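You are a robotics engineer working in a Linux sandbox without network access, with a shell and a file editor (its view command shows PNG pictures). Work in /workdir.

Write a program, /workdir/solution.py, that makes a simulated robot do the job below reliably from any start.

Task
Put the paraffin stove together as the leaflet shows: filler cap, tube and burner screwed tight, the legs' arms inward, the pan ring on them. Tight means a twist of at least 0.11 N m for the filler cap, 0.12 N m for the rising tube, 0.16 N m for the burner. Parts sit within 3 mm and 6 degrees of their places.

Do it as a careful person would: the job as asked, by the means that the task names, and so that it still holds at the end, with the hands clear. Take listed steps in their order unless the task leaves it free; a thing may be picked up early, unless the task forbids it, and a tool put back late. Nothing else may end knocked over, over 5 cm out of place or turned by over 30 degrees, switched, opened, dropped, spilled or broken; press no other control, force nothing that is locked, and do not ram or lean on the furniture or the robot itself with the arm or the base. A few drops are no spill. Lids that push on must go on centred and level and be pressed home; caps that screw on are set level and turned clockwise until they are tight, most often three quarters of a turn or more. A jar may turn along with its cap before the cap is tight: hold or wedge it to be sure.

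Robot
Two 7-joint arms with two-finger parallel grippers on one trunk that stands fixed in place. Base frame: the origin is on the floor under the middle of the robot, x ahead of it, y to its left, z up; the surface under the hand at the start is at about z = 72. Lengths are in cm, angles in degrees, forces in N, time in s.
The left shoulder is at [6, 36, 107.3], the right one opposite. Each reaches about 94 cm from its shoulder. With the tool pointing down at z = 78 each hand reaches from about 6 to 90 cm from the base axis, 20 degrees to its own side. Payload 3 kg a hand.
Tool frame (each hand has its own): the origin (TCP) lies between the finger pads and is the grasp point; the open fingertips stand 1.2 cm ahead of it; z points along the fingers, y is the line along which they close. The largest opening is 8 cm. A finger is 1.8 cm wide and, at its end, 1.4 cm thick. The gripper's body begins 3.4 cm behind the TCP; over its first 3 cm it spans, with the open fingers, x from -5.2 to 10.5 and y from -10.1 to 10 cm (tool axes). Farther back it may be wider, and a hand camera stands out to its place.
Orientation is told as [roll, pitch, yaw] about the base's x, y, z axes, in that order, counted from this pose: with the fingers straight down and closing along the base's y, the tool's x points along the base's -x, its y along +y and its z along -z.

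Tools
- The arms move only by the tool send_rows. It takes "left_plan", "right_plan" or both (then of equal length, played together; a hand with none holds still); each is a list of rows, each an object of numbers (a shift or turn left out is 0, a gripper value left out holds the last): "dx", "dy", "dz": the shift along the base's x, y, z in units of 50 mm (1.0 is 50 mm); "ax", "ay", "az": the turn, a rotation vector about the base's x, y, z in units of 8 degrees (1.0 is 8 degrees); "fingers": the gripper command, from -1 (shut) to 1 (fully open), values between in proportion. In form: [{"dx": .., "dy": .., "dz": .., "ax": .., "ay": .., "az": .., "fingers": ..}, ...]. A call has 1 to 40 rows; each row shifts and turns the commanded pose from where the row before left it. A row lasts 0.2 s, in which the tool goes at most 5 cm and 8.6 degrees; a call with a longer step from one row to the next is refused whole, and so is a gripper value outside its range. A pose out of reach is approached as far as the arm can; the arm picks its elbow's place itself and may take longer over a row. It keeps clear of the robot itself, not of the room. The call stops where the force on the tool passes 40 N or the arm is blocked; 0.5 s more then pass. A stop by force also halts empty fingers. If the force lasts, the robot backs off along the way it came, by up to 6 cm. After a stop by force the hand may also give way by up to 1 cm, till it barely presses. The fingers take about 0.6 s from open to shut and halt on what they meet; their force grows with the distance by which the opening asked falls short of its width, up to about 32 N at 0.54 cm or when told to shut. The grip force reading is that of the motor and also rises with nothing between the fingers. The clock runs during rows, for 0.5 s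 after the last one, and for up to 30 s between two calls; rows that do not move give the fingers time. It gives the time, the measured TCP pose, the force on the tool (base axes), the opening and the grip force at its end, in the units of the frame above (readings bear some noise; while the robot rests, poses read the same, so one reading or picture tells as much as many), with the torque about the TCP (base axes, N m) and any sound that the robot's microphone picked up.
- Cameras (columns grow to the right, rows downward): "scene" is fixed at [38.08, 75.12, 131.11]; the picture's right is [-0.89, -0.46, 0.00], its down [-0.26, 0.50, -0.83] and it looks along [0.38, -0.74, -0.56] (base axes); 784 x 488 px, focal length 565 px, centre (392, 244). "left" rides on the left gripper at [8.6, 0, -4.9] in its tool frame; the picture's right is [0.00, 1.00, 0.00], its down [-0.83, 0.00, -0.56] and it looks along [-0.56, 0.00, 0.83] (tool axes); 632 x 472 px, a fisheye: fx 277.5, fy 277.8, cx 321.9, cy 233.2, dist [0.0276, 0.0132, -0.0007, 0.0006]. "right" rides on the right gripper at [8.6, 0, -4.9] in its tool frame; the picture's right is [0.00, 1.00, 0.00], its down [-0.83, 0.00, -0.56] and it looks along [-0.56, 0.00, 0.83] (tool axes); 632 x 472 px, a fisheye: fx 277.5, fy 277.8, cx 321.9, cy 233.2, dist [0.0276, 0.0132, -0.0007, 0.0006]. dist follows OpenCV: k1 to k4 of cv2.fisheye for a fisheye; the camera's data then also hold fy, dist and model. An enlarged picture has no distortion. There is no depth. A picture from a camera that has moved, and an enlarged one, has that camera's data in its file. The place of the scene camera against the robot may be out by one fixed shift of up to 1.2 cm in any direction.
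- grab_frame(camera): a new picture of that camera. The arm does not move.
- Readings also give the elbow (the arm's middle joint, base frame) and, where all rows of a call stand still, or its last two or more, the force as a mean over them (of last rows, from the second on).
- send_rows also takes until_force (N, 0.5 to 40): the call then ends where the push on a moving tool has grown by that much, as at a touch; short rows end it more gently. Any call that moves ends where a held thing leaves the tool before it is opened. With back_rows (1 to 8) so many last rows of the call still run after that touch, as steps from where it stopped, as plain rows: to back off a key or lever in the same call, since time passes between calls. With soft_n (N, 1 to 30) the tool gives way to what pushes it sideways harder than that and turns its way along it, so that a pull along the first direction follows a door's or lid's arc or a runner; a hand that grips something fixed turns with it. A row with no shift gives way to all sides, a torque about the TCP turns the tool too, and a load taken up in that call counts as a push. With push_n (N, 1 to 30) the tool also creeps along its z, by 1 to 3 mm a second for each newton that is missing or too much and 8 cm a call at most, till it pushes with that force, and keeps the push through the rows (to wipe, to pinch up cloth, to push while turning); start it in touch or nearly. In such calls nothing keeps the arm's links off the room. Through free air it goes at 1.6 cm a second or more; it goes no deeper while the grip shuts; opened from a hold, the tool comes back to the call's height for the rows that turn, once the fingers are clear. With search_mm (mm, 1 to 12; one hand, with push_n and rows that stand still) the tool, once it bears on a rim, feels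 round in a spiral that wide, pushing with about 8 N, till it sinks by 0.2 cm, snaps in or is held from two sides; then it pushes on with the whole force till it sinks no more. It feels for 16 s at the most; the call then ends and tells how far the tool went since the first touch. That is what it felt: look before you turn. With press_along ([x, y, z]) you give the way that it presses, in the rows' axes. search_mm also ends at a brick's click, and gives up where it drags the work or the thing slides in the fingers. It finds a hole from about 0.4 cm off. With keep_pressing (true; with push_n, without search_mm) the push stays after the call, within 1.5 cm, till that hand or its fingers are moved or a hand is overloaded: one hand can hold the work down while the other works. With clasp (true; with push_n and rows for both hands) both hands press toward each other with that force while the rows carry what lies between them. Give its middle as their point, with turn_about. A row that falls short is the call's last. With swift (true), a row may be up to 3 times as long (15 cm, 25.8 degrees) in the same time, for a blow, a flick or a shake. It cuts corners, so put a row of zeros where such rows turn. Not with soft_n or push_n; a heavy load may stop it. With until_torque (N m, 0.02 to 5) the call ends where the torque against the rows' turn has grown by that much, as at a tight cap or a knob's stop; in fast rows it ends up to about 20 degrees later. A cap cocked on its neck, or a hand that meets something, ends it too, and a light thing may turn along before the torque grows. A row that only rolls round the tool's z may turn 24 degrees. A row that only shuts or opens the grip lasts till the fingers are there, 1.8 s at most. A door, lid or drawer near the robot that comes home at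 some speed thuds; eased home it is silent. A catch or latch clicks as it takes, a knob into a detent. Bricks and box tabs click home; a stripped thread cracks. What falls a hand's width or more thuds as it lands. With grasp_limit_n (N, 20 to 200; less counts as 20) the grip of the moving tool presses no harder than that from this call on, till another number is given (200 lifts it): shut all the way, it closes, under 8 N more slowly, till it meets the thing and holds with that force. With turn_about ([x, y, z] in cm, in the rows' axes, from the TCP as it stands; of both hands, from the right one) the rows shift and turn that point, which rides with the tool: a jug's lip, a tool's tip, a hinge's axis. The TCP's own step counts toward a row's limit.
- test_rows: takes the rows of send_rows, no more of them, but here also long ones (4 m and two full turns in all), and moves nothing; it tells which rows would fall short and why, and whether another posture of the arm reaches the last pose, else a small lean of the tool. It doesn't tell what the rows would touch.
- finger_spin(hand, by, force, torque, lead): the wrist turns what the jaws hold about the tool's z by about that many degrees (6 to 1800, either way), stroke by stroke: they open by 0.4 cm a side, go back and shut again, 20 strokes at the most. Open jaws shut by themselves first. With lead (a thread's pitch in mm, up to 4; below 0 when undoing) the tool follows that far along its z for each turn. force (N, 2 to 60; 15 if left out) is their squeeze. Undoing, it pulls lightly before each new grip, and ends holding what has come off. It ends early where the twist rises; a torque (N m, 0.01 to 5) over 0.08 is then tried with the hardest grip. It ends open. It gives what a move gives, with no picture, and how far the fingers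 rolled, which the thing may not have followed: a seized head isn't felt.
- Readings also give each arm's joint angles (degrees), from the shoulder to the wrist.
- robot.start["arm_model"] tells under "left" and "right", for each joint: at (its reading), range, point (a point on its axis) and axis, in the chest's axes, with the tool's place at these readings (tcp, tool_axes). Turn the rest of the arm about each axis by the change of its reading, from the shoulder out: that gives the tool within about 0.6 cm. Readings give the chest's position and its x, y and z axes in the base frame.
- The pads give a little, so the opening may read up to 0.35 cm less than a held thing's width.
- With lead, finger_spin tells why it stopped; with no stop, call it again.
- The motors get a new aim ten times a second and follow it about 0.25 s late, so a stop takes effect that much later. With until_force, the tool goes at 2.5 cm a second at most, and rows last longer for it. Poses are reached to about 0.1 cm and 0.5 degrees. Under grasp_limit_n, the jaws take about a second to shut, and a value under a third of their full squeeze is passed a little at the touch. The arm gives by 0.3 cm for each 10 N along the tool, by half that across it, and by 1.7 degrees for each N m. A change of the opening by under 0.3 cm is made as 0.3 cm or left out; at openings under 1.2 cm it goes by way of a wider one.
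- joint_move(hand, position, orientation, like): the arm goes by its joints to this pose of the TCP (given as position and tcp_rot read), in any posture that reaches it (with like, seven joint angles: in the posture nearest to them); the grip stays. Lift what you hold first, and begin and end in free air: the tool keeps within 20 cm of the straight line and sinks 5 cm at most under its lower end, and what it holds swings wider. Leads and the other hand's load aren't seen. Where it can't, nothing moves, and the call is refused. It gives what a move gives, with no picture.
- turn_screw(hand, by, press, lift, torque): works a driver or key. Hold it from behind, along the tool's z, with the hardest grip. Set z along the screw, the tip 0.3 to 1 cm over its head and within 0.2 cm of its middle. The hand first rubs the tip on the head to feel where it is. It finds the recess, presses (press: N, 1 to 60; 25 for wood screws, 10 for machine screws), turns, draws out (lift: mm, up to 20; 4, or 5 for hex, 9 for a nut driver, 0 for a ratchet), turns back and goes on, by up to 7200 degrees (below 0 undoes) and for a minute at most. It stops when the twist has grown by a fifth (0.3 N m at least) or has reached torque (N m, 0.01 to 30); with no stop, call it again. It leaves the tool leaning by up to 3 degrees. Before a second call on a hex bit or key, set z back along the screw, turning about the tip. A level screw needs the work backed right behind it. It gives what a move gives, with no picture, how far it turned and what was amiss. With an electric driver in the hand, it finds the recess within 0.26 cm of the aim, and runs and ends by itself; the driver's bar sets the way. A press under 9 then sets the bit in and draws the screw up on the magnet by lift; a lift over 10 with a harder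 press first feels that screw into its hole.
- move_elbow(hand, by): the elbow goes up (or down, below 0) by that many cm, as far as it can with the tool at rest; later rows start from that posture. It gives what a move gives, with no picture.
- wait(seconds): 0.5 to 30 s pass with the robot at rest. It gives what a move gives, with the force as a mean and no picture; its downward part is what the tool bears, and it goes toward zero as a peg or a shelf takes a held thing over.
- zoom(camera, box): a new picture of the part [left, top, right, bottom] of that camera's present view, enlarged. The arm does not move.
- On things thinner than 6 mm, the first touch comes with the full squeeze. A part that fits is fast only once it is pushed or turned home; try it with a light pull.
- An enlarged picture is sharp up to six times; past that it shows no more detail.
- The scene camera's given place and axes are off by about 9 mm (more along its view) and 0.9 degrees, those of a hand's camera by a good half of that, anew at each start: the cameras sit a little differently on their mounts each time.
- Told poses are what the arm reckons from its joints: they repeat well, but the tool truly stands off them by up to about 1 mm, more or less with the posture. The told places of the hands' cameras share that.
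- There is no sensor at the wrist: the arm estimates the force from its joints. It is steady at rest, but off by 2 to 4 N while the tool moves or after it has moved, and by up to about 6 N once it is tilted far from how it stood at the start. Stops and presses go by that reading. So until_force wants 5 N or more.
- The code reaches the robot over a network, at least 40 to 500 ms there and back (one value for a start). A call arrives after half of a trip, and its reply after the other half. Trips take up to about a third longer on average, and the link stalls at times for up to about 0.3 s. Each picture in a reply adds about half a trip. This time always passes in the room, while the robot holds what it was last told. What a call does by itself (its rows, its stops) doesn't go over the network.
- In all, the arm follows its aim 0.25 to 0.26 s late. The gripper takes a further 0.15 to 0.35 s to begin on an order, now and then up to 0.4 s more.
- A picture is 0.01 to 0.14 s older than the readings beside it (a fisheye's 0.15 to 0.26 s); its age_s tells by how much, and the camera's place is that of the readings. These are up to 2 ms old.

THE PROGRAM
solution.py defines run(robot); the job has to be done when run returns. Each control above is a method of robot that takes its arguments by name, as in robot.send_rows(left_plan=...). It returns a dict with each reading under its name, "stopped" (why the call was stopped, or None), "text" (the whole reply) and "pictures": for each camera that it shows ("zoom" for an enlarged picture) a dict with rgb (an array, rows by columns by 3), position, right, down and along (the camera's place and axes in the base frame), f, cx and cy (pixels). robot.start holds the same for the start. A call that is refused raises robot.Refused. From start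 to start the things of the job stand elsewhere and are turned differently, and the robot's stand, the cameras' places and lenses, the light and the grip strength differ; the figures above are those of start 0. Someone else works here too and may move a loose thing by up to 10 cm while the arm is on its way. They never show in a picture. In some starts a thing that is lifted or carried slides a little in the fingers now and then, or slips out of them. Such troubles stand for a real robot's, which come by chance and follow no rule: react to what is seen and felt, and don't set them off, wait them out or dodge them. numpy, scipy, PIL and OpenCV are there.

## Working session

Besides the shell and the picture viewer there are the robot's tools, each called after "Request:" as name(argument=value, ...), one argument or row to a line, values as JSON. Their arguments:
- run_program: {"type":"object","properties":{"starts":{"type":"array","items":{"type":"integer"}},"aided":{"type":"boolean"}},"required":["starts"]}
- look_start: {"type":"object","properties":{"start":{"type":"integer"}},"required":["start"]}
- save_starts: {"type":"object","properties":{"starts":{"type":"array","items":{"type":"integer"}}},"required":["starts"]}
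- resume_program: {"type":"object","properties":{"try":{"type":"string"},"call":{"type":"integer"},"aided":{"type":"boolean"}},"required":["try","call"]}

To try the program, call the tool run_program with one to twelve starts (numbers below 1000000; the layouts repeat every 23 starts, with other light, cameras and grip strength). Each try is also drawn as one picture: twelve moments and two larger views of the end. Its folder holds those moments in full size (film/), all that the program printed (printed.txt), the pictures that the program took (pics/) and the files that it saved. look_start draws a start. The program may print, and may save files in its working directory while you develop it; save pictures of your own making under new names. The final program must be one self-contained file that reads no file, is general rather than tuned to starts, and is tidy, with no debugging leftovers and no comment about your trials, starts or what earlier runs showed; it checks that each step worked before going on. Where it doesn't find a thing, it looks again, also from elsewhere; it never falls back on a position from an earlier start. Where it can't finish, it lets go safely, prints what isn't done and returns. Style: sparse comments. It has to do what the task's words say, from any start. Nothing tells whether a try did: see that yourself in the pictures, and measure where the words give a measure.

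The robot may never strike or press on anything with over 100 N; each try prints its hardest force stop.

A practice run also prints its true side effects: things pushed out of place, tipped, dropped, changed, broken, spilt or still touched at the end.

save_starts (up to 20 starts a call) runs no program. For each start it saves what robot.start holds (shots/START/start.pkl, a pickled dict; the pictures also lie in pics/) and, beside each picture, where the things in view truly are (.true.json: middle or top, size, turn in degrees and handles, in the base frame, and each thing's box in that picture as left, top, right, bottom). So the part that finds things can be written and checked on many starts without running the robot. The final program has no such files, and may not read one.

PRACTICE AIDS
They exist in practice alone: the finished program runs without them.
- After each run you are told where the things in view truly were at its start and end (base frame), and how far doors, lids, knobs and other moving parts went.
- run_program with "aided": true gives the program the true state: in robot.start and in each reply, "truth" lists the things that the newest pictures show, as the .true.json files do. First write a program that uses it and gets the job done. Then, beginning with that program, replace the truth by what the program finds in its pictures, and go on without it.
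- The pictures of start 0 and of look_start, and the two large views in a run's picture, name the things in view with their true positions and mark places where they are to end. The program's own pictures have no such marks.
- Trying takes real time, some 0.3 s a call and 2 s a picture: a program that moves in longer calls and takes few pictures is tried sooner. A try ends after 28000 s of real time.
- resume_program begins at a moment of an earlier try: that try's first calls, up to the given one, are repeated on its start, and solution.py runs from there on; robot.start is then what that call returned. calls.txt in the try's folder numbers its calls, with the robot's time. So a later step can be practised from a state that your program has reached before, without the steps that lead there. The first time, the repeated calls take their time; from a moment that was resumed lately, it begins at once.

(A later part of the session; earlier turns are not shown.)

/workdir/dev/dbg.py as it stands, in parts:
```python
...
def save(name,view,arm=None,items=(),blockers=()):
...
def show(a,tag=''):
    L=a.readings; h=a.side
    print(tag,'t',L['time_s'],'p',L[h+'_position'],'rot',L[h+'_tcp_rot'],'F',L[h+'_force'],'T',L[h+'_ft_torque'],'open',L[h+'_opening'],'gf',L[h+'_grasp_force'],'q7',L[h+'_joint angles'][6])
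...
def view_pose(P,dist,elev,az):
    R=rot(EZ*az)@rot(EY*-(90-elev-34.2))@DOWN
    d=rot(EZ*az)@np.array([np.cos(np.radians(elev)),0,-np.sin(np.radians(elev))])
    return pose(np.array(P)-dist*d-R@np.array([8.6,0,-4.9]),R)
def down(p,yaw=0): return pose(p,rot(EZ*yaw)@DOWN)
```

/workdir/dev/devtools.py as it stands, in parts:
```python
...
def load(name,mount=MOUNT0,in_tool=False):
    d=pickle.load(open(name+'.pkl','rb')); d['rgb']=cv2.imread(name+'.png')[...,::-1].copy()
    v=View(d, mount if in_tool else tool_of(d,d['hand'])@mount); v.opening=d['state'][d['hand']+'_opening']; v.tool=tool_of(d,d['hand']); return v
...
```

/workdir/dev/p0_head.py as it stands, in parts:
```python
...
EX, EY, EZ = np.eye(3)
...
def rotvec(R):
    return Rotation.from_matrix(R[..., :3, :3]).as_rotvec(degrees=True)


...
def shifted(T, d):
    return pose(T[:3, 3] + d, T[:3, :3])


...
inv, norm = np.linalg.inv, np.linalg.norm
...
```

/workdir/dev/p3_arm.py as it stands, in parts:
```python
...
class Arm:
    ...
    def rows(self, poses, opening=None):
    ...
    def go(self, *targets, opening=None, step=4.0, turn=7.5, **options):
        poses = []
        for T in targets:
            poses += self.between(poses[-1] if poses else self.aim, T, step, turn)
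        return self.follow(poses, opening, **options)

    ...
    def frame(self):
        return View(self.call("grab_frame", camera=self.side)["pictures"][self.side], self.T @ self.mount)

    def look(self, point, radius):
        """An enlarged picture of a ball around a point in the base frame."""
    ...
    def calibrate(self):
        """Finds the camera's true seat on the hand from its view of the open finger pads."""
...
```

```bash
cd /workdir; cat dev/e4.py; echo ------; cat dev/e5.py; echo -----; cat dev/devtools.py; cat dev/mont.py
```

```text
def run(robot):
    rd=dict(robot.start); L,R=Arm(robot,'left',rd),Arm(robot,'right',rd)
    tr={t['name']:t for t in robot.start['truth']}
    for a in(L,R):
        m=a.mount; s=a.calibrate(); d=inv(m)@a.mount; print(a.side,s,d[:3,3],rotvec(d))
    R.go(down((50,-40,105))); print(extra(rd))
    Tt=tank_truth(tr['stove tank'])
    L.go(view_pose(apply(Tt,(0,0,5)),22,60,-20))
    v=L.look(apply(Tt,(0,0,4)),9); Tt,s=fit(MESHES['tank'],Tt,[v],(.5,.5,.05,0,0,2),search=.5); print('tank',Tt[:3,3],heading(Tt[:3,0]),s); save('tank',v,L,[('tank',Tt)])
    for k,(el,az,P,r,dist) in enumerate([(75,-20,apply(Tt,(-6.1,-3.5,4.9)),2,13),(35,-30,apply(Tt,(-6.1,-3.5,3)),3.5,15),(25,-40,apply(Tt,(0,0,4)),9,22),(28,-40,apply(Tt,(0,-2,7)),3.5,17),(30,-85,apply(Tt,(7,4,5)),4,17)]):
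        L.go(shifted(L.aim,EZ*4),view_pose(P,dist,el,az)); save(f'tk{k}',L.look(P,r),L,[('tank',Tt)])
    c=tr['filler cap']['centre']; T=flat(c[0],c[1],72,tr['filler cap']['yaw'])
    L.go(shifted(L.aim,EZ*8),down((c[0],c[1],80)),opening=4.5)
    v=L.look(c,2); T,s=max((fit(MESHES['filler cap'],T@flat(0,0,0,y),[v],(.3,.3,.03,0,0,8),search=.3) for y in(0,10,20)),key=lambda f:f[1]); print('filler',T[:3,3],heading(T[:3,0]),s,tr['filler cap'])
    yaw=wrap(heading(T[:3,0]),30)
    L.go(down(T[:3,3]+EZ*1.4,yaw),step=2); show(L,'at'); L.grip(0); show(L,'gripped')
    H=inv(L.T)@T
    L.go(shifted(L.aim,EZ*3),step=1); show(L,'lifted')
    v=L.look(apply(L.T@H,(0,0,.7)),2); T2,s=fit(MESHES['filler cap'],L.T@H,[v],(.2,.2,.2,3,3,5),[L.blockers()],search=.2); H2=inv(L.T)@T2; print('held',H[:3,3],H2[:3,3],rotvec(inv(H)@H2),s); save('held',v,L,[('filler cap',T2)],[L.blockers()])
    S=apply(Tt,(*FILLER_AT,8.05))
    G=down(S+EZ*(H2[2,3]+1.5),80)
    L.go(shifted(L.aim,EZ*8),G)
    v=L.look(S,5); Tt2,s=fit(MESHES['tank'],Tt,[v],(.3,.3,.05,0,0,1),[L.blockers(),MESHES['filler cap'].faces_at(L.T@H2)],search=.2); print('tank',Tt2[:3,3],heading(Tt2[:3,0]),s); save('over',v,L,[('tank',Tt2),('filler cap',L.T@H2)],[L.blockers()])
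    S=apply(Tt2,(*FILLER_AT,8.05)); err=S-(L.T@H2)[:3,3]; err[2]=-1.2
    L.go(shifted(L.aim,err),step=.5); show(L,'above'); print('off',(L.T@H2)[:3,3]-S)
    print(L.go(shifted(L.aim,-EZ*1.2),step=.1,until_force=6)); show(L,'touch'); print('off',(L.T@H2)[:3,3]-S)
    save('touch',L.look(S,3),L)
    for i in range(4):
        r=L.call('finger_spin',hand='left',by=720,force=15,torque=0.16,lead=1.25); show(L,'spin'); print(extra(r)); L.aim=L.T
        v=L.look(S,3); Tt2,s=fit(MESHES['tank'],Tt2,[v],(.3,.3,.05,0,0,3),[L.blockers()],search=.2); print('tank',Tt2[:3,3],heading(Tt2[:3,0]),s);save(f'spin{i}',v,L)
        if r['stopped']: break
    L.go(shifted(L.aim,EZ*5)); save('end',L.look(S,3),L); print(truth(rd,'filler cap'))
------
def run(robot):
    rd=dict(robot.start); L=Arm(robot,'left',rd)
    def tk():
        t={t['name']:t for t in rd['truth']}; a,b=t['stove tank'],t['filler cap']
        return f"tank {a['centre']} {a['yaw']} tilt {a['tilt']} cap z {b['centre'][2]} rel {wrap(b['yaw']-a['yaw'])}"
    print(tk())
    L.grip(3.3); p=L.T[:3,3].copy(); p[2]=80.75
    for th in (0.05,0.08,0.12):
        for rate in (2,6):
            L.go(down(p,80)); r=L.call('send_rows',left_plan=[dict(az=-rate/8)]*20,until_torque=th); L.aim=L.T; print('free',th,rate,80-rd['left_tcp_rot'][2],rd['left_ft_torque'],r['stopped'] and r['stopped'][:90])
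    for th in (0.1,0.15,0.2,0.25,0.3,0.4,0.5,0.7):
        t={t['name']:t for t in rd['truth']}['filler cap']
        y2=60+(t['yaw']-15-60)%30
        L.go(down(p,y2)); L.grip(0,grasp_limit_n=200)
        L.follow([L.aim]*2,push_n=12); L.aim=L.T
        r=L.call('send_rows',left_plan=[dict(az=-3/8)]*30,push_n=12,until_torque=th); L.aim=L.T
        print(th,'turned',round(y2-rd['left_tcp_rot'][2],1),'z',rd['left_position'][2],'T',rd['left_ft_torque'],'F',rd['left_force'],rd['left_opening'],tk(),[x[:70] for x in extra(r) if 'allow' not in x])
        L.grip(3.3); L.frame(); print('   released',tk())
-----
import pickle, sys, os, glob, json
exec(open('/workdir/dev/p0_head.py').read()); exec(open('/workdir/dev/p1_vision.py').read())
np.set_printoptions(precision=3,suppress=True,linewidth=170)
M0=np.array([[0,1,0],[-.8271,0,-.5621],[-.5621,0,.8271]]).T
U,_,W=np.linalg.svd(M0); M0=U@W
MOUNT0=nudged(np.eye(4),np.array([-.02,-.028,0,.059,0,-.109]))@pose([8.693,-0.134,-4.893],M0@rot([.74,0,.134]))
def tool_of(d,h): 
    s=d['state']; return pose(s[h+'_position'],Rotation.from_euler('xyz',s[h+'_tcp_rot'],degrees=True).as_matrix()@DOWN)
def load(name,mount=MOUNT0,in_tool=False):
    d=pickle.load(open(name+'.pkl','rb')); d['rgb']=cv2.imread(name+'.png')[...,::-1].copy()
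    v=View(d, mount if in_tool else tool_of(d,d['hand'])@mount); v.opening=d['state'][d['hand']+'_opening']; v.tool=tool_of(d,d['hand']); return v
def overlay(view,items,blockers=(),gamma=1.0,k=1):
    im=(255*(view.rgb[...,::-1]/255.)**gamma).astype(np.uint8).copy()
    if k!=1: im=cv2.resize(im,None,fx=k,fy=k,interpolation=cv2.INTER_CUBIC)
    for mesh,T in items:
        p=Probe(mesh,T,view,3,blockers)
        if not len(p.P): continue
        st,pl=p.peaks(); q=(st*np.exp(-.5*(pl/1.5)**2)).max(1)
        for uv,s in zip(p.uv,q):
            cv2.circle(im,tuple(np.rint(((uv+.5)*k-.5)*16).astype(int)),14,(0,255,0) if s>.4 else (0,0,255),-1,cv2.LINE_AA,4)
    return im
def sheetimg(ims,cols,w,out='/tmp/m.png'):
    ims=[cv2.resize(i,(w,int(i.shape[0]*w/i.shape[1])),interpolation=cv2.INTER_AREA) for i in ims]; h=max(i.shape[0] for i in ims)
    W=np.zeros((h*((len(ims)+cols-1)//cols),w*cols,3),np.uint8)
    for n,i in enumerate(ims): W[n//cols*h:n//cols*h+i.shape[0],n%cols*w:n%cols*w+w]=i
    cv2.imwrite(out,W)
def fit_dims(build,x,sig,views,widths=(8,6,4,3,2,1.5,1.2,1,1)):
    """build(x,k)->(mesh,T) for view k"""
    x=np.array(x,float); x0=x.copy(); sig=np.array(sig,float)
    for width in widths:
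        J=[];S=[];PL=[]
        for k,v in enumerate(views):
            m,T=build(x,k); p=Probe(m,T,v,int(2.5*width)+3)
            cols=[]
            for i in range(len(x)):
                if sig[i]<1e-4: cols.append(np.zeros(len(p.P))); continue
                xx=x.copy(); xx[i]+=1e-3; m2,T2=build(xx,k); cols.append(p.offsets(p.points(apply(T2,m2.V)))/1e-3)
            J.append(np.stack(cols,1)); s,pl=p.peaks(); S.append(s); PL.append(pl)
        J,S,PL=map(np.concatenate,(J,S,PL)); d=np.zeros(len(x)); r=np.arange(len(J)); sg=np.maximum(sig,1e-5)
        for it in range(4):
            miss=PL-(J@d)[:,None]; pull=S*np.exp(-.5*(miss/width)**2); b=pull.argmax(1); w=pull[r,b]/width**2
            H=(J.T*w)@J+np.diag(sg**-2); d=np.linalg.solve(H,(J.T*w)@PL[r,b]-(x-x0)*sg**-2)
        x+=d
    return x,(S*np.exp(-.5*(miss/1.5)**2)).max(1).mean(),np.sqrt(np.diag(np.linalg.inv(H)))
def ray(v,uv):
    q=np.r_[(np.array(uv,float)-v.centre)/v.f,1]; return unit(v.T[:3,:3]@q)
def tri(views,uvs):
    A=np.zeros((3,3)); b=np.zeros(3)
    for v,uv in zip(views,uvs):
        r=ray(v,uv); Q=np.eye(3)-np.outer(r,r); A+=Q; b+=Q@v.eye
    return np.linalg.solve(A,b)
def onplane(v,uv,p,n):
    r=ray(v,uv); return v.eye+r*((np.array(p)-v.eye)@n)/(r@n)
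def load2(name):
    d=pickle.load(open(name+'.pkl','rb')); v=View(d,d['T']); v.tool=d.get('tool'); v.opening=d.get('opening'); v.items=d.get('items'); return v
import sys
from PIL import Image, ImageDraw
out=sys.argv[1]; cols=int(sys.argv[2]); w=int(sys.argv[3]); fs=sys.argv[4:]
ims=[]
for f in fs:
    rot = f.endswith(':r'); f=f[:-2] if rot else f
    im=Image.open(f).convert('RGB')
    if rot: im=im.rotate(180)
    im=im.resize((w,int(im.height*w/im.width)),Image.LANCZOS)
    ImageDraw.Draw(im).text((3,3),f.split('/')[-1],fill=(255,0,0)); ims.append(im)
h=max(i.height for i in ims); rows=(len(ims)+cols-1)//cols
W=Image.new('RGB',(w*cols,h*rows))
for i,im in enumerate(ims): W.paste(im,((i%cols)*w,(i//cols)*h))
W.save(out)
```

View /workdir/start0/pics/000_scene.png

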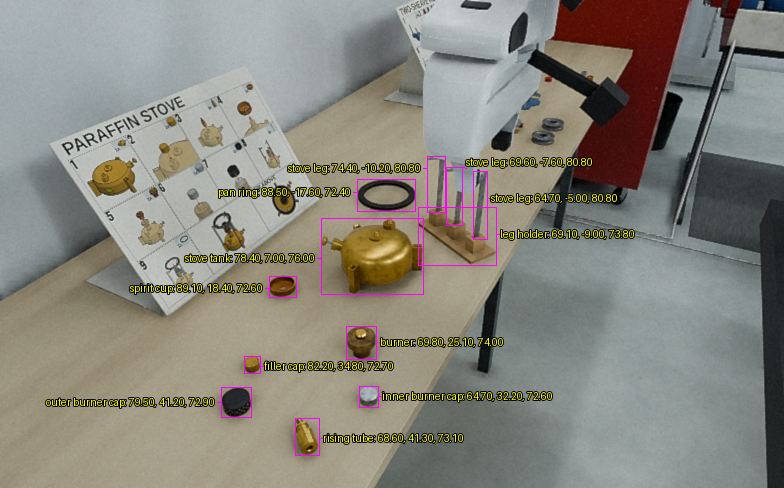

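```bash
cd /workdir; ls runs runs/* | head -80; ls shots shots/0 shots/0/pics; cat shots/0/pics/*scene*.true.json | head -c 5000
```

```text
runs:
002_start0
003_start0
004_start0
005_start0
006_start7
007_start7
008_start7

runs/002_start0:
calls.txt
film
film.png
pics
printed.txt
solution.py
z0.png
z1.png
z2.png
z3.png
z4.png
z5.png
z6.png
z7.png

runs/003_start0:
a0.pkl
a0.png
a1_0.pkl
a1_0.png
a1_1.pkl
a1_1.png
a1_2.pkl
a1_2.png
a1_3.pkl
a1_3.png
a2.pkl
a2.png
a3.pkl
a3.png
a4.pkl
a4.png
calls.txt
film
film.png
pics
printed.txt
solution.py

runs/004_start0:
burner0.pkl
burner0.png
burner1.pkl
burner1.png
calls.txt
cup0.pkl
cup0.png
cup1.pkl
cup1.png
f0.pkl
f0.png
f2.5.pkl
f2.5.png
f5.pkl
f5.png
f8.pkl
f8.png
filler0.pkl
filler0.png
filler1.pkl
filler1.png
film
film.png
fz0_0.pkl
fz0_0.png
fz2.5_0.pkl
fz2.5_0.png
fz5_-1.pkl
fz5_-1.png
fz5_1.pkl
shots:
0
1
10
11
2
3
4
5
6
7
8
9

shots/0:
pics
start.pkl

shots/0/pics:
000_left.json
000_left.png
000_left.true.json
000_right.json
000_right.png
000_right.true.json
000_scene.json
000_scene.png
000_scene.true.json
{"time_s": 0.0, "things": [{"name": "stove tank", "centre": [78.4, 7.0, 76.0], "size": [15.5, 14.1, 8.1], "yaw": -3.0, "tilt": 0, "foot_top_z": [72.0, 80.1], "box": [321, 218, 423, 294]}, {"name": "stove leg", "centre": [64.7, -5.0, 80.8], "size": [3.9, 0.4, 16.0], "yaw": -119.0, "tilt": 2, "foot_top_z": [72.8, 88.8], "box": [473, 171, 487, 239]}, {"name": "stove leg", "centre": [69.6, -7.6, 80.8], "size": [3.9, 0.4, 16.0], "yaw": -119.0, "tilt": 2, "foot_top_z": [72.8, 88.8], "box": [446, 167, 462, 225]}, {"name": "stove leg", "centre": [74.4, -10.2, 80.8], "size": [3.9, 0.4, 16.0], "yaw": -119.0, "tilt": 2, "foot_top_z": [72.8, 88.8], "box": [427, 156, 445, 212]}, {"name": "pan ring", "centre": [88.5, -17.6, 72.4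], "size": [12.2, 12.2, 0.9], "yaw": 167.0, "tilt": 0, "foot_top_z": [72.0, 72.9], "box": [357, 179, 415, 211]}, {"name": "spirit cup", "centre": [89.1, 18.4, 72.6], "size": [4.2, 4.2, 1.2], "yaw": 178.0, "tilt": 0, "foot_top_z": [72.0, 73.2], "box": [269, 276, 296, 297]}, {"name": "inner burner cap", "centre": [64.7, 32.2, 72.6], "size": [2.5, 2.5, 1.3], "yaw": -153.0, "tilt": 0, "foot_top_z": [72.0, 73.3], "box": [359, 386, 378, 407]}, {"name": "outer burner cap", "centre": [79.5, 41.2, 72.9], "size": [3.6, 3.6, 1.8], "yaw": 3.0, "tilt": 0, "foot_top_z": [72.0, 73.8], "box": [221, 387, 251, 417]}, {"name": "filler cap", "centre": [82.2, 34.8, 72.7], "size": [2.2, 2.2, 1.4], "yaw": 178.0, "tilt": 0, "foot_top_z": [72.0, 73.4], "box": [244, 356, 260, 373]}, {"name": "rising tube", "centre": [68.6, 41.3, 73.1], "size": [2.2, 2.2, 4.7], "yaw": -38.0, "tilt": 90, "foot_top_z": [72.0, 74.2], "box": [295, 418, 319, 455]}, {"name": "burner", "centre": [69.8, 25.1, 74.0], "size": [4.2, 4.2, 4.0], "yaw": -50.0, "tilt": 0, "foot_top_z": [72.0, 76.0], "box": [346, 326, 376, 359]}, {"name": "leg holder", "centre": [69.1, -9.0, 73.8], "size": [6.0, 16.0, 3.6], "yaw": -119.0, "tilt": 0, "foot_top_z": [72.0, 75.6], "box": [418, 207, 496, 265]}]}
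```

```bash
cd /workdir; cat > dev/lay.py <<'E'
import json,pickle,numpy as np,glob
for s in range(12):
    th={}
    for f in glob.glob(f'shots/{s}/pics/*.true.json'):
        for t in json.load(open(f))['things']:
            th[(t['name'],tuple(t['centre']))]=t
    d=pickle.load(open(f'shots/{s}/start.pkl','rb'))
    print(s,'L',d['left_position'],'R',d['right_position'],'cam',np.round(d['pictures']['scene']['position']))
    print('   ','; '.join(f"{k[0].replace('stove ','').replace(' burner cap','')} {t['centre'][0]:.0f},{t['centre'][1]:.0f}"+(f" y{t['yaw']:.0f}" if k[0] in('stove tank','rising tube','leg holder') else '') for k,t in sorted(th.items())))
E
python3 dev/lay.py; cat runs/008_start7/printed.txt | head -60
```

```text
0 L [52.58, 29.67, 109.21] R [65.92, -20.32, 107.1] cam [ 38.  75. 131.]
    burner 70,25; filler cap 82,35; inner 65,32; leg holder 69,-9 y-119; outer 80,41; pan ring 88,-18; rising tube 69,41 y-38; spirit cup 89,18; leg 65,-5; leg 70,-8; leg 74,-10; tank 78,7 y-3
1 L [56.49, 31.44, 98.81] R [62.24, -21.47, 98.76] cam [ 48.  27. 174.]
    burner 60,3; filler cap 58,10; inner 76,21; leg holder 71,-8 y-82; outer 67,22; pan ring 73,-25; rising tube 66,45 y-166; sheave 62,-56; spirit cup 86,31; leg 65,-8; leg 70,-7; leg 76,-6; tank 83,7 y163
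2 L [34.25, 67.0, 98.7] R [54.11, -18.47, 108.89] cam [ 22. 111. 182.]
    burner 72,32; filler cap 63,16; inner 87,28; leg holder 78,-13 y-80; outer 72,24; pan ring 85,-27; rising tube 65,28 y-117; spirit cup 78,22; leg 72,-13; leg 78,-12; leg 83,-11; tank 79,5 y19
3 L [61.66, 25.27, 100.29] R [55.54, -25.59, 103.32] cam [ 35. 101. 157.]
    burner 64,2; filler cap 62,11; inner 87,37; leg holder 79,-7 y-92; outer 69,21; pan ring 72,-27; rising tube 82,30 y49; spirit cup 62,35; leg 73,-5; leg 79,-5; leg 84,-6; tank 77,7 y-91
4 L [49.14, 22.69, 103.9] R [58.32, -14.0, 108.59] cam [ 27. 101. 162.]
    burner 79,32; filler cap 69,26; inner 80,18; leg holder 81,-7 y-83; outer 75,44; pan ring 79,-20; rising tube 74,20 y-129; spirit cup 87,45; leg 75,-6; leg 81,-5; leg 86,-5; tank 81,7 y-88
5 L [55.32, 33.26, 102.86] R [65.99, -18.43, 100.44] cam [ 54.  63. 159.]
    burner 76,49; filler cap 81,32; inner 86,27; leg holder 75,-7 y-120; outer 80,23; pan ring 79,-24; rising tube 65,16 y75; spirit cup 87,45; leg 70,-3; leg 75,-6; leg 80,-9; tank 81,10 y14
6 L [50.79, 21.5, 102.79] R [59.38, -29.62, 100.6] cam [ 27.  86. 218.]
    burner 68,23; filler cap 60,-3; inner 66,16; leg holder 68,-19 y-84; outer 82,20; pan ring 69,-32; rising tube 63,32 y40; spirit cup 60,9; leg 62,-18; leg 68,-17; leg 73,-17; tank 80,5 y46
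7 L [56.59, 39.31, 108.36] R [56.71, -16.98, 103.83] cam [ 38. -19. 211.]
    burner 63,40; filler cap 72,40; inner 59,22; leg holder 77,-8 y-78; outer 81,44; pan ring 72,-26; rising tube 76,27 y82; spirit cup 69,31; leg 71,-8; leg 77,-7; leg 82,-6; tank 72,9 y-27
8 L [55.53, 28.49, 106.1] R [58.78, -25.1, 102.85] cam [ 60.  81. 141.]
    burner 62,16; filler cap 79,19; inner 78,24; leg holder 79,-9 y-89; outer 62,39; pan ring 66,-25; rising tube 82,44 y-54; spirit cup 62,-3; leg 74,-8; leg 79,-8; leg 84,-8; tank 77,6 y-112
9 L [57.48, 20.34, 104.67] R [59.98, -32.21, 107.89] cam [ 66. -73. 151.]
    burner 84,17; filler cap 63,-1; inner 74,30; leg holder 75,-22 y-70; outer 64,7; pan ring 76,-42; rising tube 63,28 y10; spirit cup 66,19; leg 69,-22; leg 74,-20; leg 79,-19; tank 78,-2 y35
10 L [56.47, 22.54, 99.51] R [37.64, -63.61, 99.58] cam [ 25. -65. 166.]
    burner 80,20; filler cap 68,18; inner 62,29; middle plate 72,-69; outer 88,24; pan ring 78,-35; rising tube 80,-2 y129; sheave 62,-76; sheave 62,-66; spirit cup 88,8; leg 67,-16; leg 72,-17; leg 78,-18; tank 66,1 y-82
11 L [48.14, 23.31, 105.14] R [54.72, -22.29, 106.25] cam [  30. -126.  184.]
    burner 70,13; filler cap 65,20; inner 61,29; leg holder 65,-5 y-86; outer 76,25; pan ring 76,-28; rising tube 81,40 y152; spirit cup 63,36; leg 59,-4; leg 64,-4; leg 70,-4; tank 85,8 y-77
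tank [72.4, 8.8, 76.0] -30.0 tilt 0 cap z 79.9 rel -37.0
free 0.05 2 2.5999999999999943 [0.02, -0.18, 0.13] stopped in row 3 (left hand): the torque grew by the amount asked; the commanded pose is n
free 0.05 6 0.7000000000000028 [0.13, -0.06, 0.11] stopped in row 2 (left hand): the torque grew by the amount asked; the commanded pose is n
free 0.08 2 14.400000000000006 [-0.02, -0.22, 0.27] stopped in row 8 (left hand): the torque grew by the amount asked; the commanded pose is n
free 0.08 6 120.0 [0.1, -0.26, -0.08] None
free 0.12 2 1.7000000000000028 [-0.08, 0.16, 0.21] stopped in row 3 (left hand): the torque grew by the amount asked; the commanded pose is n
free 0.12 6 2.200000000000003 [-0.17, 0.05, 0.12] stopped in row 2 (left hand): the torque grew by the amount asked; the commanded pose is n
0.1 turned 27.6 z 80.73 T [0.03, -0.13, 0.14] F [-0.4, 0.6, 1.0] 2.1 tank [72.4, 8.8, 76.0] -30.0 tilt 0 cap z 79.9 rel -65.0 ['stopped in row 10 (left hand): the torque grew by the amount asked; th']
   released tank [72.4, 8.8, 76.0] -30.0 tilt 0 cap z 79.9 rel -65.0
0.15 turned 3.3 z 80.73 T [0.12, -0.03, 0.15] F [-0.8, -0.1, 2.6] 2.06 tank [72.5, 8.7, 76.0] -30.0 tilt 0 cap z 79.9 rel -67.0 ['stopped in row 3 (left hand): the torque grew by the amount asked; the']
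   released tank [72.5, 8.7, 76.0] -30.0 tilt 0 cap z 79.9 rel -67.0
0.2 turned 10.2 z 80.73 T [0.04, 0.05, 0.02] F [-1.6, -0.9, 1.9] 2.06 tank [72.4, 8.7, 76.0] -30.0 tilt 0 cap z 79.9 rel -76.0 ['stopped in row 5 (left hand): the torque grew by the amount asked; the']
   released tank [72.4, 8.7, 76.0] -30.0 tilt 0 cap z 79.9 rel -76.0
0.25 turned 2.7 z 80.71 T [-0.15, -0.34, 0.36] F [-2.6, 0.7, 0.9] 2.06 tank [72.3, 8.8, 76.0] -28.0 tilt 0 cap z 79.9 rel -82.0 ['stopped in row 3 (left hand): the torque grew by the amount asked; the']
   released tank [72.3, 8.8, 76.0] -28.0 tilt 0 cap z 79.9 rel -82.0
0.3 turned 18.4 z 80.59 T [-0.25, -0.24, 0.07] F [-1.0, 0.1, 2.1] 2.08 tank [73.0, 8.3, 76.0] -36.0 tilt 0 cap z 79.9 rel -88.0 ['stopped in row 7 (left hand): the torque grew by the amount asked; the']
   released tank [73.0, 8.3, 76.0] -36.0 tilt 0 cap z 79.9 rel -88.0
0.4 turned 89.6 z 80.41 T [-0.22, 0.1, 0.41] F [-0.9, 2.6, 12.5] 2.06 tank [74.8, 4.1, 76.0] -89.0 tilt 0 cap z 79.9 rel -88.0 []
   released tank [74.8, 4.1, 76.0] -89.0 tilt 0 cap z 79.9 rel -88.0
0.5 turned 27.6 z 79.86 T [0.07, 0.11, 0.05] F [-1.3, 0.4, 2.6] 2.16 tank [74.3, 3.4, 76.0] -99.0 tilt 0 cap z 79.9 rel -88.0 ['stopped in row 11 (left hand): the torque grew by the amount asked; th']
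   released tank [74.4, 3.3, 76.0] -99.0 tilt 0 cap z 79.9 rel -88.0
0.7 turned 89.0 z 80.41 T [-0.24, -0.34, 0.41] F [-0.7, 3.8, 13.9] 2.06 tank [73.8, 0.8, 76.0] -127.0 tilt 0 cap z 79.9 rel -88.0 []
   released tank [73.8, 0.8, 76.0] -127.0 tilt 0 cap z 79.9 rel -88.0
```

```bash
cd /workdir/dev; cat > e6.py <<'E'
def run(robot):
    rd=dict(robot.start); L,R=Arm(robot,'left',rd),Arm(robot,'right',rd)
    seen={}
    def note():
        for t in rd.get('truth',[]): seen[(t['name'],tuple(t['centre']))]=t
    note()
    R.go(shifted(R.aim,EZ*3),down((52,-42,104))); L.go(shifted(L.aim,EZ*3),view_pose((74,34,72),37,74,0))
    for a in(L,R):
        m=a.mount; s=a.calibrate(); d=inv(m)@a.mount; print(a.side,round(s,2),d[:3,3],rotvec(d))
    for k,(a,y) in enumerate(((L,34),(L,3),(R,-28))):
        if k==2: L.go(down((52,42,104)))
        a.go(view_pose((74,y,72),37,74,0)); 
        if k==0: show(a)
        save(f'z{k}',a.look((74,y,72),22.5),a); note(); save(f'f{k}',a.frame(),a); note()
    pickle.dump(list(seen.values()),open('truth.pkl','wb'))
    r=robot.test_rows(right_plan=R.rows([down((75,-28,80)),down((95,-28,80))])); print({k:v for k,v in r.items() if k not in rd or k in('text','stopped')})
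    r=robot.test_rows(right_plan=R.rows([down((75,-28,80))])); print({k:v for k,v in r.items() if k not in rd or k in('text','stopped')})
    c=[t for t in seen.values() if t['name']=='pan ring'][0]['centre']
    if c[0]<80:
        for k,(el,P,r,dist) in enumerate([(80,c,7.5,22),(35,c,7.5,22),(30,np.add(c,(0,-5.5,0)),2.5,16),(30,np.add(c,(-5.5,0,0)),2.5,16)]):
            R.go(view_pose(P,dist,el,20)); save(f'ring{k}',R.look(P,r),R)
E
cat p0_head.py p1_vision.py p2_models.py p3_arm.py dbg.py e6.py > ../solution.py
```

```text
(no output)
```

Request:
run_program(
  starts=[9,0,1,4,5,10,11,2],
  aided=true,
)

```text
start 9: the program ran to its end; ended at 23 s after 30 calls; force stops 0; side effects: none; picture: runs/009_start9/film.png
truly, at the start (base frame, cm): stove tank middle [78.5, -1.6, 76.0], turned 35.0 degrees; stove leg middle [68.8, -22.5, 80.8], turned -69.0 degrees; stove leg middle [74.0, -20.5, 80.8], turned -69.0 degrees; stove leg middle [79.2, -18.6, 80.8], turned -69.0 degrees; pan ring middle [76.1, -42.0, 72.4], turned 62.0 degrees; spirit cup middle [66.5, 19.4, 72.6], turned -21.0 degrees; inner burner cap middle [74.0, 29.6, 72.6], turned -99.0 degrees; outer burner cap middle [63.6, 7.2, 72.9], turned -101.0 degrees; filler cap middle [63.1, -1.0, 72.7], turned -153.0 degrees; rising tube middle [63.1, 27.5, 73.1], turned 10.0 degrees; burner middle [83.7, 16.7, 74.0], turned 178.0 degrees; leg holder middle [74.8, -21.8, 73.8], turned -70.0 degrees
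truly, at the end (base frame, cm): stove tank middle [78.5, -1.6, 76.0], turned 35.0 degrees; stove leg middle [68.8, -22.5, 80.8], turned -69.0 degrees; stove leg middle [74.0, -20.5, 80.8], turned -69.0 degrees; stove leg middle [79.2, -18.6, 80.8], turned -69.0 degrees; pan ring middle [76.1, -42.0, 72.4], turned 62.0 degrees; spirit cup middle [66.5, 19.4, 72.6], turned -21.0 degrees; inner burner cap middle [74.0, 29.6, 72.6], turned -99.0 degrees; outer burner cap middle [63.6, 7.2, 72.9], turned -101.0 degrees; filler cap middle [63.1, -1.0, 72.7], turned -153.0 degrees; rising tube middle [63.1, 27.5, 73.1], turned 10.0 degrees; burner middle [83.7, 16.7, 74.0], turned 178.0 degrees; leg holder middle [74.8, -21.8, 73.8], turned -70.0 degrees; sheave middle [66.5, -71.5, 72.8], turned -90.0 degrees; middle plate middle [77.0, -74.3, 73.6], turned -90.0 degrees; plate rest middle [82.0, -75.4, 72.7], turned -90.0 degrees; front cheek middle [87.0, -76.3, 73.6], turned -90.0 degrees
left 0.96 [ 0.029 -0.437  0.243] [-0.366  0.476  0.301]
right 0.95 [-0.31   0.028  0.51 ] [-0.236  0.184  0.663]
 t 5.8 p [70.45, 34.06, 100.2] rot [0.0, 18.2, -0.1] F [-0.5, 0.3, 0.5] T [-0.2, -0.04, 0.1] open 8.0 gf 0.0 q7 0.9
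{'stopped': None, 'text': 'right hand would fall short: row 2 (row 2: the arm is stretched; short by 9.1 cm and 0.0 degrees; no clear posture reaches the last pose from here)', 'right hand would fall short': 'row 2 (row 2: the arm is stretched; short by 9.1 cm and 0.0 degrees; no clear posture reaches the last pose from here)'}
{'stopped': None, 'text': 'every row is in reach', 'every row is in reach': ''}

start 0: the program ran to its end; ended at 22 s after 22 calls; force stops 0; side effects: none; picture: runs/009_start0/film.png
truly, at the start (base frame, cm): stove tank middle [78.4, 7.0, 76.0], turned -3.0 degrees; stove leg middle [64.7, -5.0, 80.8], turned -119.0 degrees; stove leg middle [69.6, -7.6, 80.8], turned -119.0 degrees; stove leg middle [74.4, -10.2, 80.8], turned -119.0 degrees; pan ring middle [88.5, -17.6, 72.4], turned 167.0 degrees; spirit cup middle [89.1, 18.4, 72.6], turned 178.0 degrees; inner burner cap middle [64.7, 32.2, 72.6], turned -153.0 degrees; outer burner cap middle [79.5, 41.2, 72.9], turned 3.0 degrees; filler cap middle [82.2, 34.8, 72.7], turned 178.0 degrees; rising tube middle [68.6, 41.3, 73.1], turned -38.0 degrees; burner middle [69.8, 25.1, 74.0], turned -50.0 degrees; leg holder middle [69.1, -9.0, 73.8], turned -119.0 degrees
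truly, at the end (base frame, cm): stove tank middle [78.4, 7.0, 76.0], turned -3.0 degrees; stove leg middle [64.7, -5.0, 80.8], turned -119.0 degrees; stove leg middle [69.6, -7.6, 80.8], turned -119.0 degrees; stove leg middle [74.4, -10.2, 80.8], turned -119.0 degrees; pan ring middle [88.5, -17.6, 72.4], turned 167.0 degrees; spirit cup middle [89.1, 18.4, 72.6], turned 178.0 degrees; inner burner cap middle [64.7, 32.2, 72.6], turned -153.0 degrees; outer burner cap middle [79.5, 41.2, 72.9], turned 3.0 degrees; filler cap middle [82.2, 34.8, 72.7], turned 178.0 degrees; rising tube middle [68.6, 41.3, 73.1], turned -38.0 degrees; burner middle [69.8, 25.1, 74.0], turned -50.0 degrees; leg holder middle [69.1, -9.0, 73.8], turned -119.0 degrees; sheave middle [66.5, -61.5, 72.8], turned -90.0 degrees
left 0.96 [-0.275 -0.074 -0.025] [0.788 0.146 0.045]
right 0.94 [ 0.215 -0.278  1.051] [ 0.559 -0.141  0.096]
 t 9.3 p [70.44, 33.99, 100.21] rot [0.1, 18.2, -0.1] F [1.0, 0.1, -0.7] T [-0.09, -0.03, -0.3] open 8.01 gf 0.1 q7 2.0
{'stopped': None, 'text': 'right hand would fall short: row 2 (row 2: the arm is stretched; short by 9.1 cm and 0.0 degrees; no clear posture reaches the last pose from here)', 'right hand would fall short': 'row 2 (row 2: the arm is stretched; short by 9.1 cm and 0.0 degrees; no clear posture reaches the last pose from here)'}
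{'stopped': None, 'text': 'every row is in reach', 'every row is in reach': ''}

start 1: the program ran to its end; ended at 26 s after 30 calls; force stops 0; side effects: none; picture: runs/009_start1/film.png
truly, at the start (base frame, cm): stove tank middle [82.9, 7.3, 76.0], turned 163.0 degrees; stove leg middle [64.7, -7.6, 80.8], turned -82.0 degrees; stove leg middle [70.1, -6.8, 80.8], turned -82.0 degrees; stove leg middle [75.6, -6.0, 80.8], turned -82.0 degrees; pan ring middle [72.7, -24.6, 72.4], turned -73.0 degrees; spirit cup middle [86.0, 31.3, 72.6], turned -168.0 degrees; inner burner cap middle [75.9, 20.9, 72.6], turned 30.0 degrees; outer burner cap middle [67.2, 22.1, 72.9], turned -89.0 degrees; filler cap middle [57.8, 9.6, 72.7], turned -105.0 degrees; rising tube middle [65.5, 45.1, 73.1], turned -166.0 degrees; burner middle [60.0, 3.2, 74.0], turned 25.0 degrees; leg holder middle [70.6, -8.2, 73.8], turned -82.0 degrees; sheave middle [61.5, -56.5, 72.8], turned -90.0 degrees
truly, at the end (base frame, cm): stove tank middle [82.9, 7.3, 76.0], turned 163.0 degrees; stove leg middle [64.7, -7.6, 80.8], turned -82.0 degrees; stove leg middle [70.1, -6.8, 80.8], turned -82.0 degrees; stove leg middle [75.6, -6.0, 80.8], turned -82.0 degrees; pan ring middle [72.7, -24.6, 72.4], turned -73.0 degrees; spirit cup middle [86.0, 31.3, 72.6], turned -168.0 degrees; inner burner cap middle [75.9, 20.9, 72.6], turned 30.0 degrees; outer burner cap middle [67.2, 22.1, 72.9], turned -89.0 degrees; filler cap middle [57.8, 9.6, 72.7], turned -105.0 degrees; rising tube middle [65.5, 45.1, 73.1], turned -166.0 degrees; burner middle [60.0, 3.2, 74.0], turned 25.0 degrees; leg holder middle [70.6, -8.2, 73.8], turned -82.0 degrees; sheave middle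 [61.5, -56.5, 72.8], turned -90.0 degrees; middle plate middle [72.0, -59.3, 73.6], turned -90.0 degrees; plate rest middle [77.0, -60.4, 72.7], turned -90.0 degrees; front cheek middle [82.0, -61.3, 73.6], turned -90.0 degrees
left 0.96 [-0.815 -0.138  0.441] [-0.011 -0.005  0.249]
right 0.93 [-0.123 -0.225  0.501] [-0.012  0.077 -0.316]
 t 7.3 p [70.48, 33.99, 100.18] rot [0.1, 18.3, 0.2] F [0.6, 0.5, -1.8] T [-0.36, 0.05, 0.19] open 8.0 gf 0.0 q7 1.7
{'stopped': None, 'text': 'right hand would fall short: row 2 (row 2: the arm is stretched; short by 8.9 cm and 0.0 degrees; no clear posture reaches the last pose from here)', 'right hand would fall short': 'row 2 (row 2: the arm is stretched; short by 8.9 cm and 0.0 degrees; no clear posture reaches the last pose from here)'}
{'stopped': None, 'text': 'every row is in reach', 'every row is in reach': ''}

start 4: the program ran to its end; ended at 31 s after 30 calls; force stops 0; side effects: none; picture: runs/009_start4/film.png
truly, at the start (base frame, cm): stove tank middle [80.7, 6.8, 76.0], turned -88.0 degrees; stove leg middle [75.3, -6.1, 80.8], turned -83.0 degrees; stove leg middle [80.8, -5.4, 80.8], turned -83.0 degrees; stove leg middle [86.2, -4.8, 80.8], turned -83.0 degrees; pan ring middle [79.4, -20.3, 72.4], turned 94.0 degrees; spirit cup middle [87.0, 45.2, 72.6], turned 107.0 degrees; inner burner cap middle [79.9, 18.5, 72.6], turned 93.0 degrees; outer burner cap middle [74.6, 43.5, 72.9], turned 57.0 degrees; filler cap middle [68.6, 26.3, 72.7], turned -149.0 degrees; rising tube middle [74.0, 19.9, 73.1], turned -129.0 degrees; burner middle [78.8, 32.0, 74.0], turned 104.0 degrees; leg holder middle [81.2, -6.8, 73.8], turned -83.0 degrees
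truly, at the end (base frame, cm): stove tank middle [80.7, 6.8, 76.0], turned -88.0 degrees; stove leg middle [75.3, -6.1, 80.8], turned -83.0 degrees; stove leg middle [80.8, -5.4, 80.8], turned -83.0 degrees; stove leg middle [86.2, -4.8, 80.8], turned -83.0 degrees; pan ring middle [79.4, -20.3, 72.4], turned 94.0 degrees; spirit cup middle [87.0, 45.2, 72.6], turned 107.0 degrees; inner burner cap middle [79.9, 18.5, 72.6], turned 93.0 degrees; outer burner cap middle [74.6, 43.5, 72.9], turned 57.0 degrees; filler cap middle [68.6, 26.3, 72.7], turned -149.0 degrees; rising tube middle [74.0, 19.9, 73.1], turned -129.0 degrees; burner middle [78.8, 32.0, 74.0], turned 104.0 degrees; leg holder middle [81.2, -6.8, 73.8], turned -83.0 degrees; sheave middle [66.5, -56.5, 72.8], turned -90.0 degrees; middle plate middle [77.0, -59.3, 73.6], turned -90.0 degrees; plate rest middle [82.0, -60.4, 72.7], turned -90.0 degrees; front cheek middle [87.0, -61.3, 73.6], turned -90.0 degrees
left 0.95 [-0.11   0.296 -0.104] [-0.16   0.691  0.022]
right 0.96 [-0.614  0.02   0.126] [-0.529  0.233  0.358]
 t 9.6 p [70.41, 34.05, 100.26] rot [0.2, 18.1, -0.1] F [1.0, -0.1, -0.5] T [0.11, 0.18, -0.08] open 8.0 gf 0.1 q7 1.5
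{'stopped': None, 'text': 'right hand would fall short: row 2 (row 2: the arm is stretched; short by 8.9 cm and 0.0 degrees; no clear posture reaches the last pose from here)', 'right hand would fall short': 'row 2 (row 2: the arm is stretched; short by 8.9 cm and 0.0 degrees; no clear posture reaches the last pose from here)'}
{'stopped': None, 'text': 'every row is in reach', 'every row is in reach': ''}

start 5: the program ran to its end; ended at 29 s after 30 calls; force stops 0; side effects: none; picture: runs/009_start5/film.png
truly, at the start (base frame, cm): stove tank middle [80.6, 9.8, 76.0], turned 14.0 degrees; stove leg middle [70.4, -3.3, 80.8], turned -120.0 degrees; stove leg middle [75.2, -6.0, 80.8], turned -120.0 degrees; stove leg middle [79.9, -8.8, 80.8], turned -120.0 degrees; pan ring middle [78.9, -24.2, 72.4], turned 47.0 degrees; spirit cup middle [87.3, 45.1, 72.6], turned 43.0 degrees; inner burner cap middle [85.8, 26.6, 72.6], turned -109.0 degrees; outer burner cap middle [80.3, 23.3, 72.9], turned 107.0 degrees; filler cap middle [81.2, 32.5, 72.7], turned -110.0 degrees; rising tube middle [65.4, 16.4, 73.1], turned 75.0 degrees; burner middle [75.6, 49.2, 74.0], turned -2.0 degrees; leg holder middle [74.6, -7.4, 73.8], turned -120.0 degrees
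truly, at the end (base frame, cm): stove tank middle [80.6, 9.8, 76.0], turned 14.0 degrees; stove leg middle [70.4, -3.3, 80.8], turned -120.0 degrees; stove leg middle [75.2, -6.0, 80.8], turned -120.0 degrees; stove leg middle [79.9, -8.8, 80.8], turned -120.0 degrees; pan ring middle [78.9, -24.2, 72.4], turned 47.0 degrees; spirit cup middle [87.3, 45.1, 72.6], turned 43.0 degrees; inner burner cap middle [85.8, 26.6, 72.6], turned -109.0 degrees; outer burner cap middle [80.3, 23.3, 72.9], turned 107.0 degrees; filler cap middle [81.2, 32.5, 72.7], turned -110.0 degrees; rising tube middle [65.4, 16.4, 73.1], turned 75.0 degrees; burner middle [75.6, 49.2, 74.0], turned -2.0 degrees; leg holder middle [74.6, -7.4, 73.8], turned -120.0 degrees; sheave middle [66.5, -56.5, 72.8], turned -90.0 degrees; middle plate middle [77.0, -59.3, 73.6], turned -90.0 degrees; plate rest middle [82.0, -60.4, 72.7], turned -90.0 degrees; front cheek middle [87.0, -61.3, 73.6], turned -90.0 degrees
left 0.95 [ 0.333 -0.019  0.531] [ 0.14  -0.391  0.148]
right 0.94 [-0.2    0.274  1.018] [ 0.413  0.049 -0.293]
 t 8.2 p [70.43, 34.04, 100.19] rot [0.0, 18.2, 0.0] F [-1.4, 3.5, -1.1] T [-0.31, -0.02, 0.15] open 8.0 gf 0.1 q7 2.3
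{'stopped': None, 'text': 'right hand would fall short: row 2 (row 2: the arm is stretched; short by 8.9 cm and 0.0 degrees; no clear posture reaches the last pose from here)', 'right hand would fall short': 'row 2 (row 2: the arm is stretched; short by 8.9 cm and 0.0 degrees; no clear posture reaches the last pose from here)'}
{'stopped': None, 'text': 'every row is in reach', 'every row is in reach': ''}

start 10: the program ran to its end; ended at 24 s after 30 calls; force stops 0; side effects: none; picture: runs/009_start10/film.png
truly, at the start (base frame, cm): stove tank middle [65.6, 0.9, 76.0], turned -82.0 degrees; stove leg middle [66.9, -16.4, 80.8], turned -98.0 degrees; stove leg middle [72.3, -17.2, 80.8], turned -98.0 degrees; stove leg middle [77.8, -18.0, 80.8], turned -98.0 degrees; pan ring middle [77.7, -34.7, 72.4], turned -21.0 degrees; spirit cup middle [88.3, 8.1, 72.6], turned 86.0 degrees; inner burner cap middle [62.3, 28.9, 72.6], turned -72.0 degrees; outer burner cap middle [88.2, 23.5, 72.9], turned 176.0 degrees; filler cap middle [68.2, 17.8, 72.7], turned -77.0 degrees; rising tube middle [79.5, -2.0, 73.1], turned 129.0 degrees; burner middle [79.5, 19.5, 74.0], turned -9.0 degrees; sheave middle [61.5, -66.5, 72.8], turned -90.0 degrees; sheave middle [61.5, -76.5, 72.8], turned -90.0 degrees; middle plate middle [72.0, -69.3, 73.6], turned -90.0 degrees
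truly, at the end (base frame, cm): stove tank middle [65.6, 0.9, 76.0], turned -82.0 degrees; stove leg middle [66.9, -16.4, 80.8], turned -98.0 degrees; stove leg middle [72.3, -17.2, 80.8], turned -98.0 degrees; stove leg middle [77.8, -18.0, 80.8], turned -98.0 degrees; pan ring middle [77.7, -34.7, 72.4], turned -21.0 degrees; spirit cup middle [88.3, 8.1, 72.6], turned 86.0 degrees; inner burner cap middle [62.3, 28.9, 72.6], turned -72.0 degrees; outer burner cap middle [88.2, 23.5, 72.9], turned 176.0 degrees; filler cap middle [68.2, 17.8, 72.7], turned -77.0 degrees; rising tube middle [79.5, -2.0, 73.1], turned 129.0 degrees; burner middle [79.5, 19.5, 74.0], turned -9.0 degrees; leg holder middle [72.4, -18.6, 73.8], turned -98.0 degrees; sheave middle [61.5, -66.5, 72.8], turned -90.0 degrees; middle plate middle [72.0, -69.3, 73.6], turned -90.0 degrees; plate rest middle [77.0, -70.4, 72.7], turned -90.0 degrees; front cheek middle [82.0, -71.3, 73.6], turned -90.0 degrees
left 0.96 [ 0.195 -0.418  0.125] [-0.639  0.659 -0.181]
right 0.95 [-0.268  0.118 -0.923] [-0.085  0.166  0.536]
 t 6.8 p [70.39, 33.95, 100.25] rot [0.0, 18.3, -0.2] F [-0.2, -1.2, -1.7] T [0.02, 0.05, -0.15] open 8.0 gf 0.0 q7 1.4
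{'stopped': None, 'text': 'right hand would fall short: row 2 (row 2: the arm is stretched; short by 8.9 cm and 0.0 degrees; no clear posture reaches the last pose from here)', 'right hand would fall short': 'row 2 (row 2: the arm is stretched; short by 8.9 cm and 0.0 degrees; no clear posture reaches the last pose from here)'}
{'stopped': None, 'text': 'every row is in reach', 'every row is in reach': ''}

start 11: the program ran to its end; ended at 24 s after 30 calls; force stops 0; side effects: none; picture: runs/009_start11/film.png
truly, at the start (base frame, cm): stove tank middle [84.7, 7.6, 76.0], turned -77.0 degrees; stove leg middle [58.8, -4.3, 80.8], turned -86.0 degrees; stove leg middle [64.2, -3.9, 80.8], turned -86.0 degrees; stove leg middle [69.7, -3.5, 80.8], turned -86.0 degrees; pan ring middle [76.4, -28.1, 72.4], turned -39.0 degrees; spirit cup middle [62.9, 36.2, 72.6], turned 117.0 degrees; inner burner cap middle [61.4, 28.9, 72.6], turned -5.0 degrees; outer burner cap middle [76.0, 25.4, 72.9], turned -95.0 degrees; filler cap middle [64.9, 19.9, 72.7], turned -107.0 degrees; rising tube middle [81.3, 39.9, 73.1], turned 152.0 degrees; burner middle [69.5, 13.0, 74.0], turned -162.0 degrees; leg holder middle [64.6, -5.4, 73.8], turned -86.0 degrees
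truly, at the end (base frame, cm): stove tank middle [84.7, 7.6, 76.0], turned -77.0 degrees; stove leg middle [58.8, -4.3, 80.8], turned -86.0 degrees; stove leg middle [64.2, -3.9, 80.8], turned -86.0 degrees; stove leg middle [69.7, -3.5, 80.8], turned -86.0 degrees; pan ring middle [76.4, -28.1, 72.4], turned -39.0 degrees; spirit cup middle [62.9, 36.2, 72.6], turned 117.0 degrees; inner burner cap middle [61.4, 28.9, 72.6], turned -5.0 degrees; outer burner cap middle [76.0, 25.4, 72.9], turned -95.0 degrees; filler cap middle [64.9, 19.9, 72.7], turned -107.0 degrees; rising tube middle [81.3, 39.9, 73.1], turned 152.0 degrees; burner middle [69.5, 13.0, 74.0], turned -162.0 degrees; leg holder middle [64.6, -5.4, 73.8], turned -86.0 degrees; sheave middle [61.5, -56.5, 72.8], turned -90.0 degrees; middle plate middle [72.0, -59.3, 73.6], turned -90.0 degrees; plate rest middle [77.0, -60.4, 72.7], turned -90.0 degrees; front cheek middle [82.0, -61.3, 73.6], turned -90.0 degrees
left 0.95 [-0.164 -0.094  0.615] [ 0.008 -0.177 -0.112]
right 0.97 [ 0.208 -0.447 -0.848] [ 0.483 -0.379  0.105]
 t 6.3 p [70.49, 34.03, 100.23] rot [0.2, 18.2, 0.1] F [1.8, 3.0, 0.8] T [-0.24, 0.3, 0.08] open 8.0 gf 0.0 q7 1.7
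{'stopped': None, 'text': 'right hand would fall short: row 2 (row 2: the arm is stretched; short by 9.0 cm and 0.0 degrees; no clear posture reaches the last pose from here)', 'right hand would fall short': 'row 2 (row 2: the arm is stretched; short by 9.0 cm and 0.0 degrees; no clear posture reaches the last pose from here)'}
{'stopped': None, 'text': 'every row is in reach', 'every row is in reach': ''}

start 2: the program ran to its end; ended at 17 s after 22 calls; force stops 0; side effects: none; picture: runs/009_start2/film.png
truly, at the start (base frame, cm): stove tank middle [79.4, 4.9, 76.0], turned 19.0 degrees; stove leg middle [72.1, -12.7, 80.8], turned -80.0 degrees; stove leg middle [77.5, -11.8, 80.8], turned -80.0 degrees; stove leg middle [82.9, -10.9, 80.8], turned -80.0 degrees; pan ring middle [85.1, -27.1, 72.4], turned -160.0 degrees; spirit cup middle [78.0, 21.5, 72.6], turned 101.0 degrees; inner burner cap middle [86.7, 28.3, 72.6], turned 112.0 degrees; outer burner cap middle [71.5, 23.7, 72.9], turned 178.0 degrees; filler cap middle [62.6, 15.5, 72.7], turned -170.0 degrees; rising tube middle [64.8, 27.8, 73.1], turned -117.0 degrees; burner middle [71.7, 32.2, 74.0], turned 17.0 degrees; leg holder middle [78.0, -13.2, 73.8], turned -80.0 degrees
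truly, at the end (base frame, cm): stove tank middle [79.4, 4.9, 76.0], turned 19.0 degrees; stove leg middle [72.1, -12.7, 80.8], turned -80.0 degrees; stove leg middle [77.5, -11.8, 80.8], turned -80.0 degrees; stove leg middle [82.9, -10.9, 80.8], turned -80.0 degrees; pan ring middle [85.1, -27.1, 72.4], turned -160.0 degrees; spirit cup middle [78.0, 21.5, 72.6], turned 101.0 degrees; inner burner cap middle [86.7, 28.3, 72.6], turned 112.0 degrees; outer burner cap middle [71.5, 23.7, 72.9], turned 178.0 degrees; filler cap middle [62.6, 15.5, 72.7], turned -170.0 degrees; rising tube middle [64.8, 27.8, 73.1], turned -117.0 degrees; burner middle [71.7, 32.2, 74.0], turned 17.0 degrees; leg holder middle [78.0, -13.2, 73.8], turned -80.0 degrees; sheave middle [66.5, -61.5, 72.8], turned -90.0 degrees
left 0.96 [0.289 0.021 0.094] [-0.358 -0.397 -0.532]
right 0.96 [-0.012 -0.076 -0.425] [ 0.378 -0.119  0.489]
 t 7.7 p [70.37, 33.98, 100.27] rot [-0.2, 17.9, 0.2] F [-1.7, -0.4, -3.6] T [0.05, -0.13, 0.08] open 8.02 gf 0.1 q7 9.2
{'stopped': None, 'text': 'right hand would fall short: row 2 (row 2: the arm is stretched; short by 9.0 cm and 0.0 degrees; no clear posture reaches the last pose from here)', 'right hand would fall short': 'row 2 (row 2: the arm is stretched; short by 9.0 cm and 0.0 degrees; no clear posture reaches the last pose from here)'}
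{'stopped': None, 'text': 'every row is in reach', 'every row is in reach': ''}
```

```bash
cd /workdir/runs; python3 ../dev/mont.py /tmp/m.png 4 400 009_start9/z{0,1,2}.png:r 009_start9/f1.png:r 009_start1/z{0,1,2}.png:r 009_start4/z1.png:r 009_start5/z1.png:r 009_start10/z1.png:r 009_start11/z1.png:r 009_start2/z0.png:r; python3 ../dev/mont.py /tmp/m2.png 4 400 009_start9/ring{0,1,2,3}.png:r
```

```text
(no output)
```

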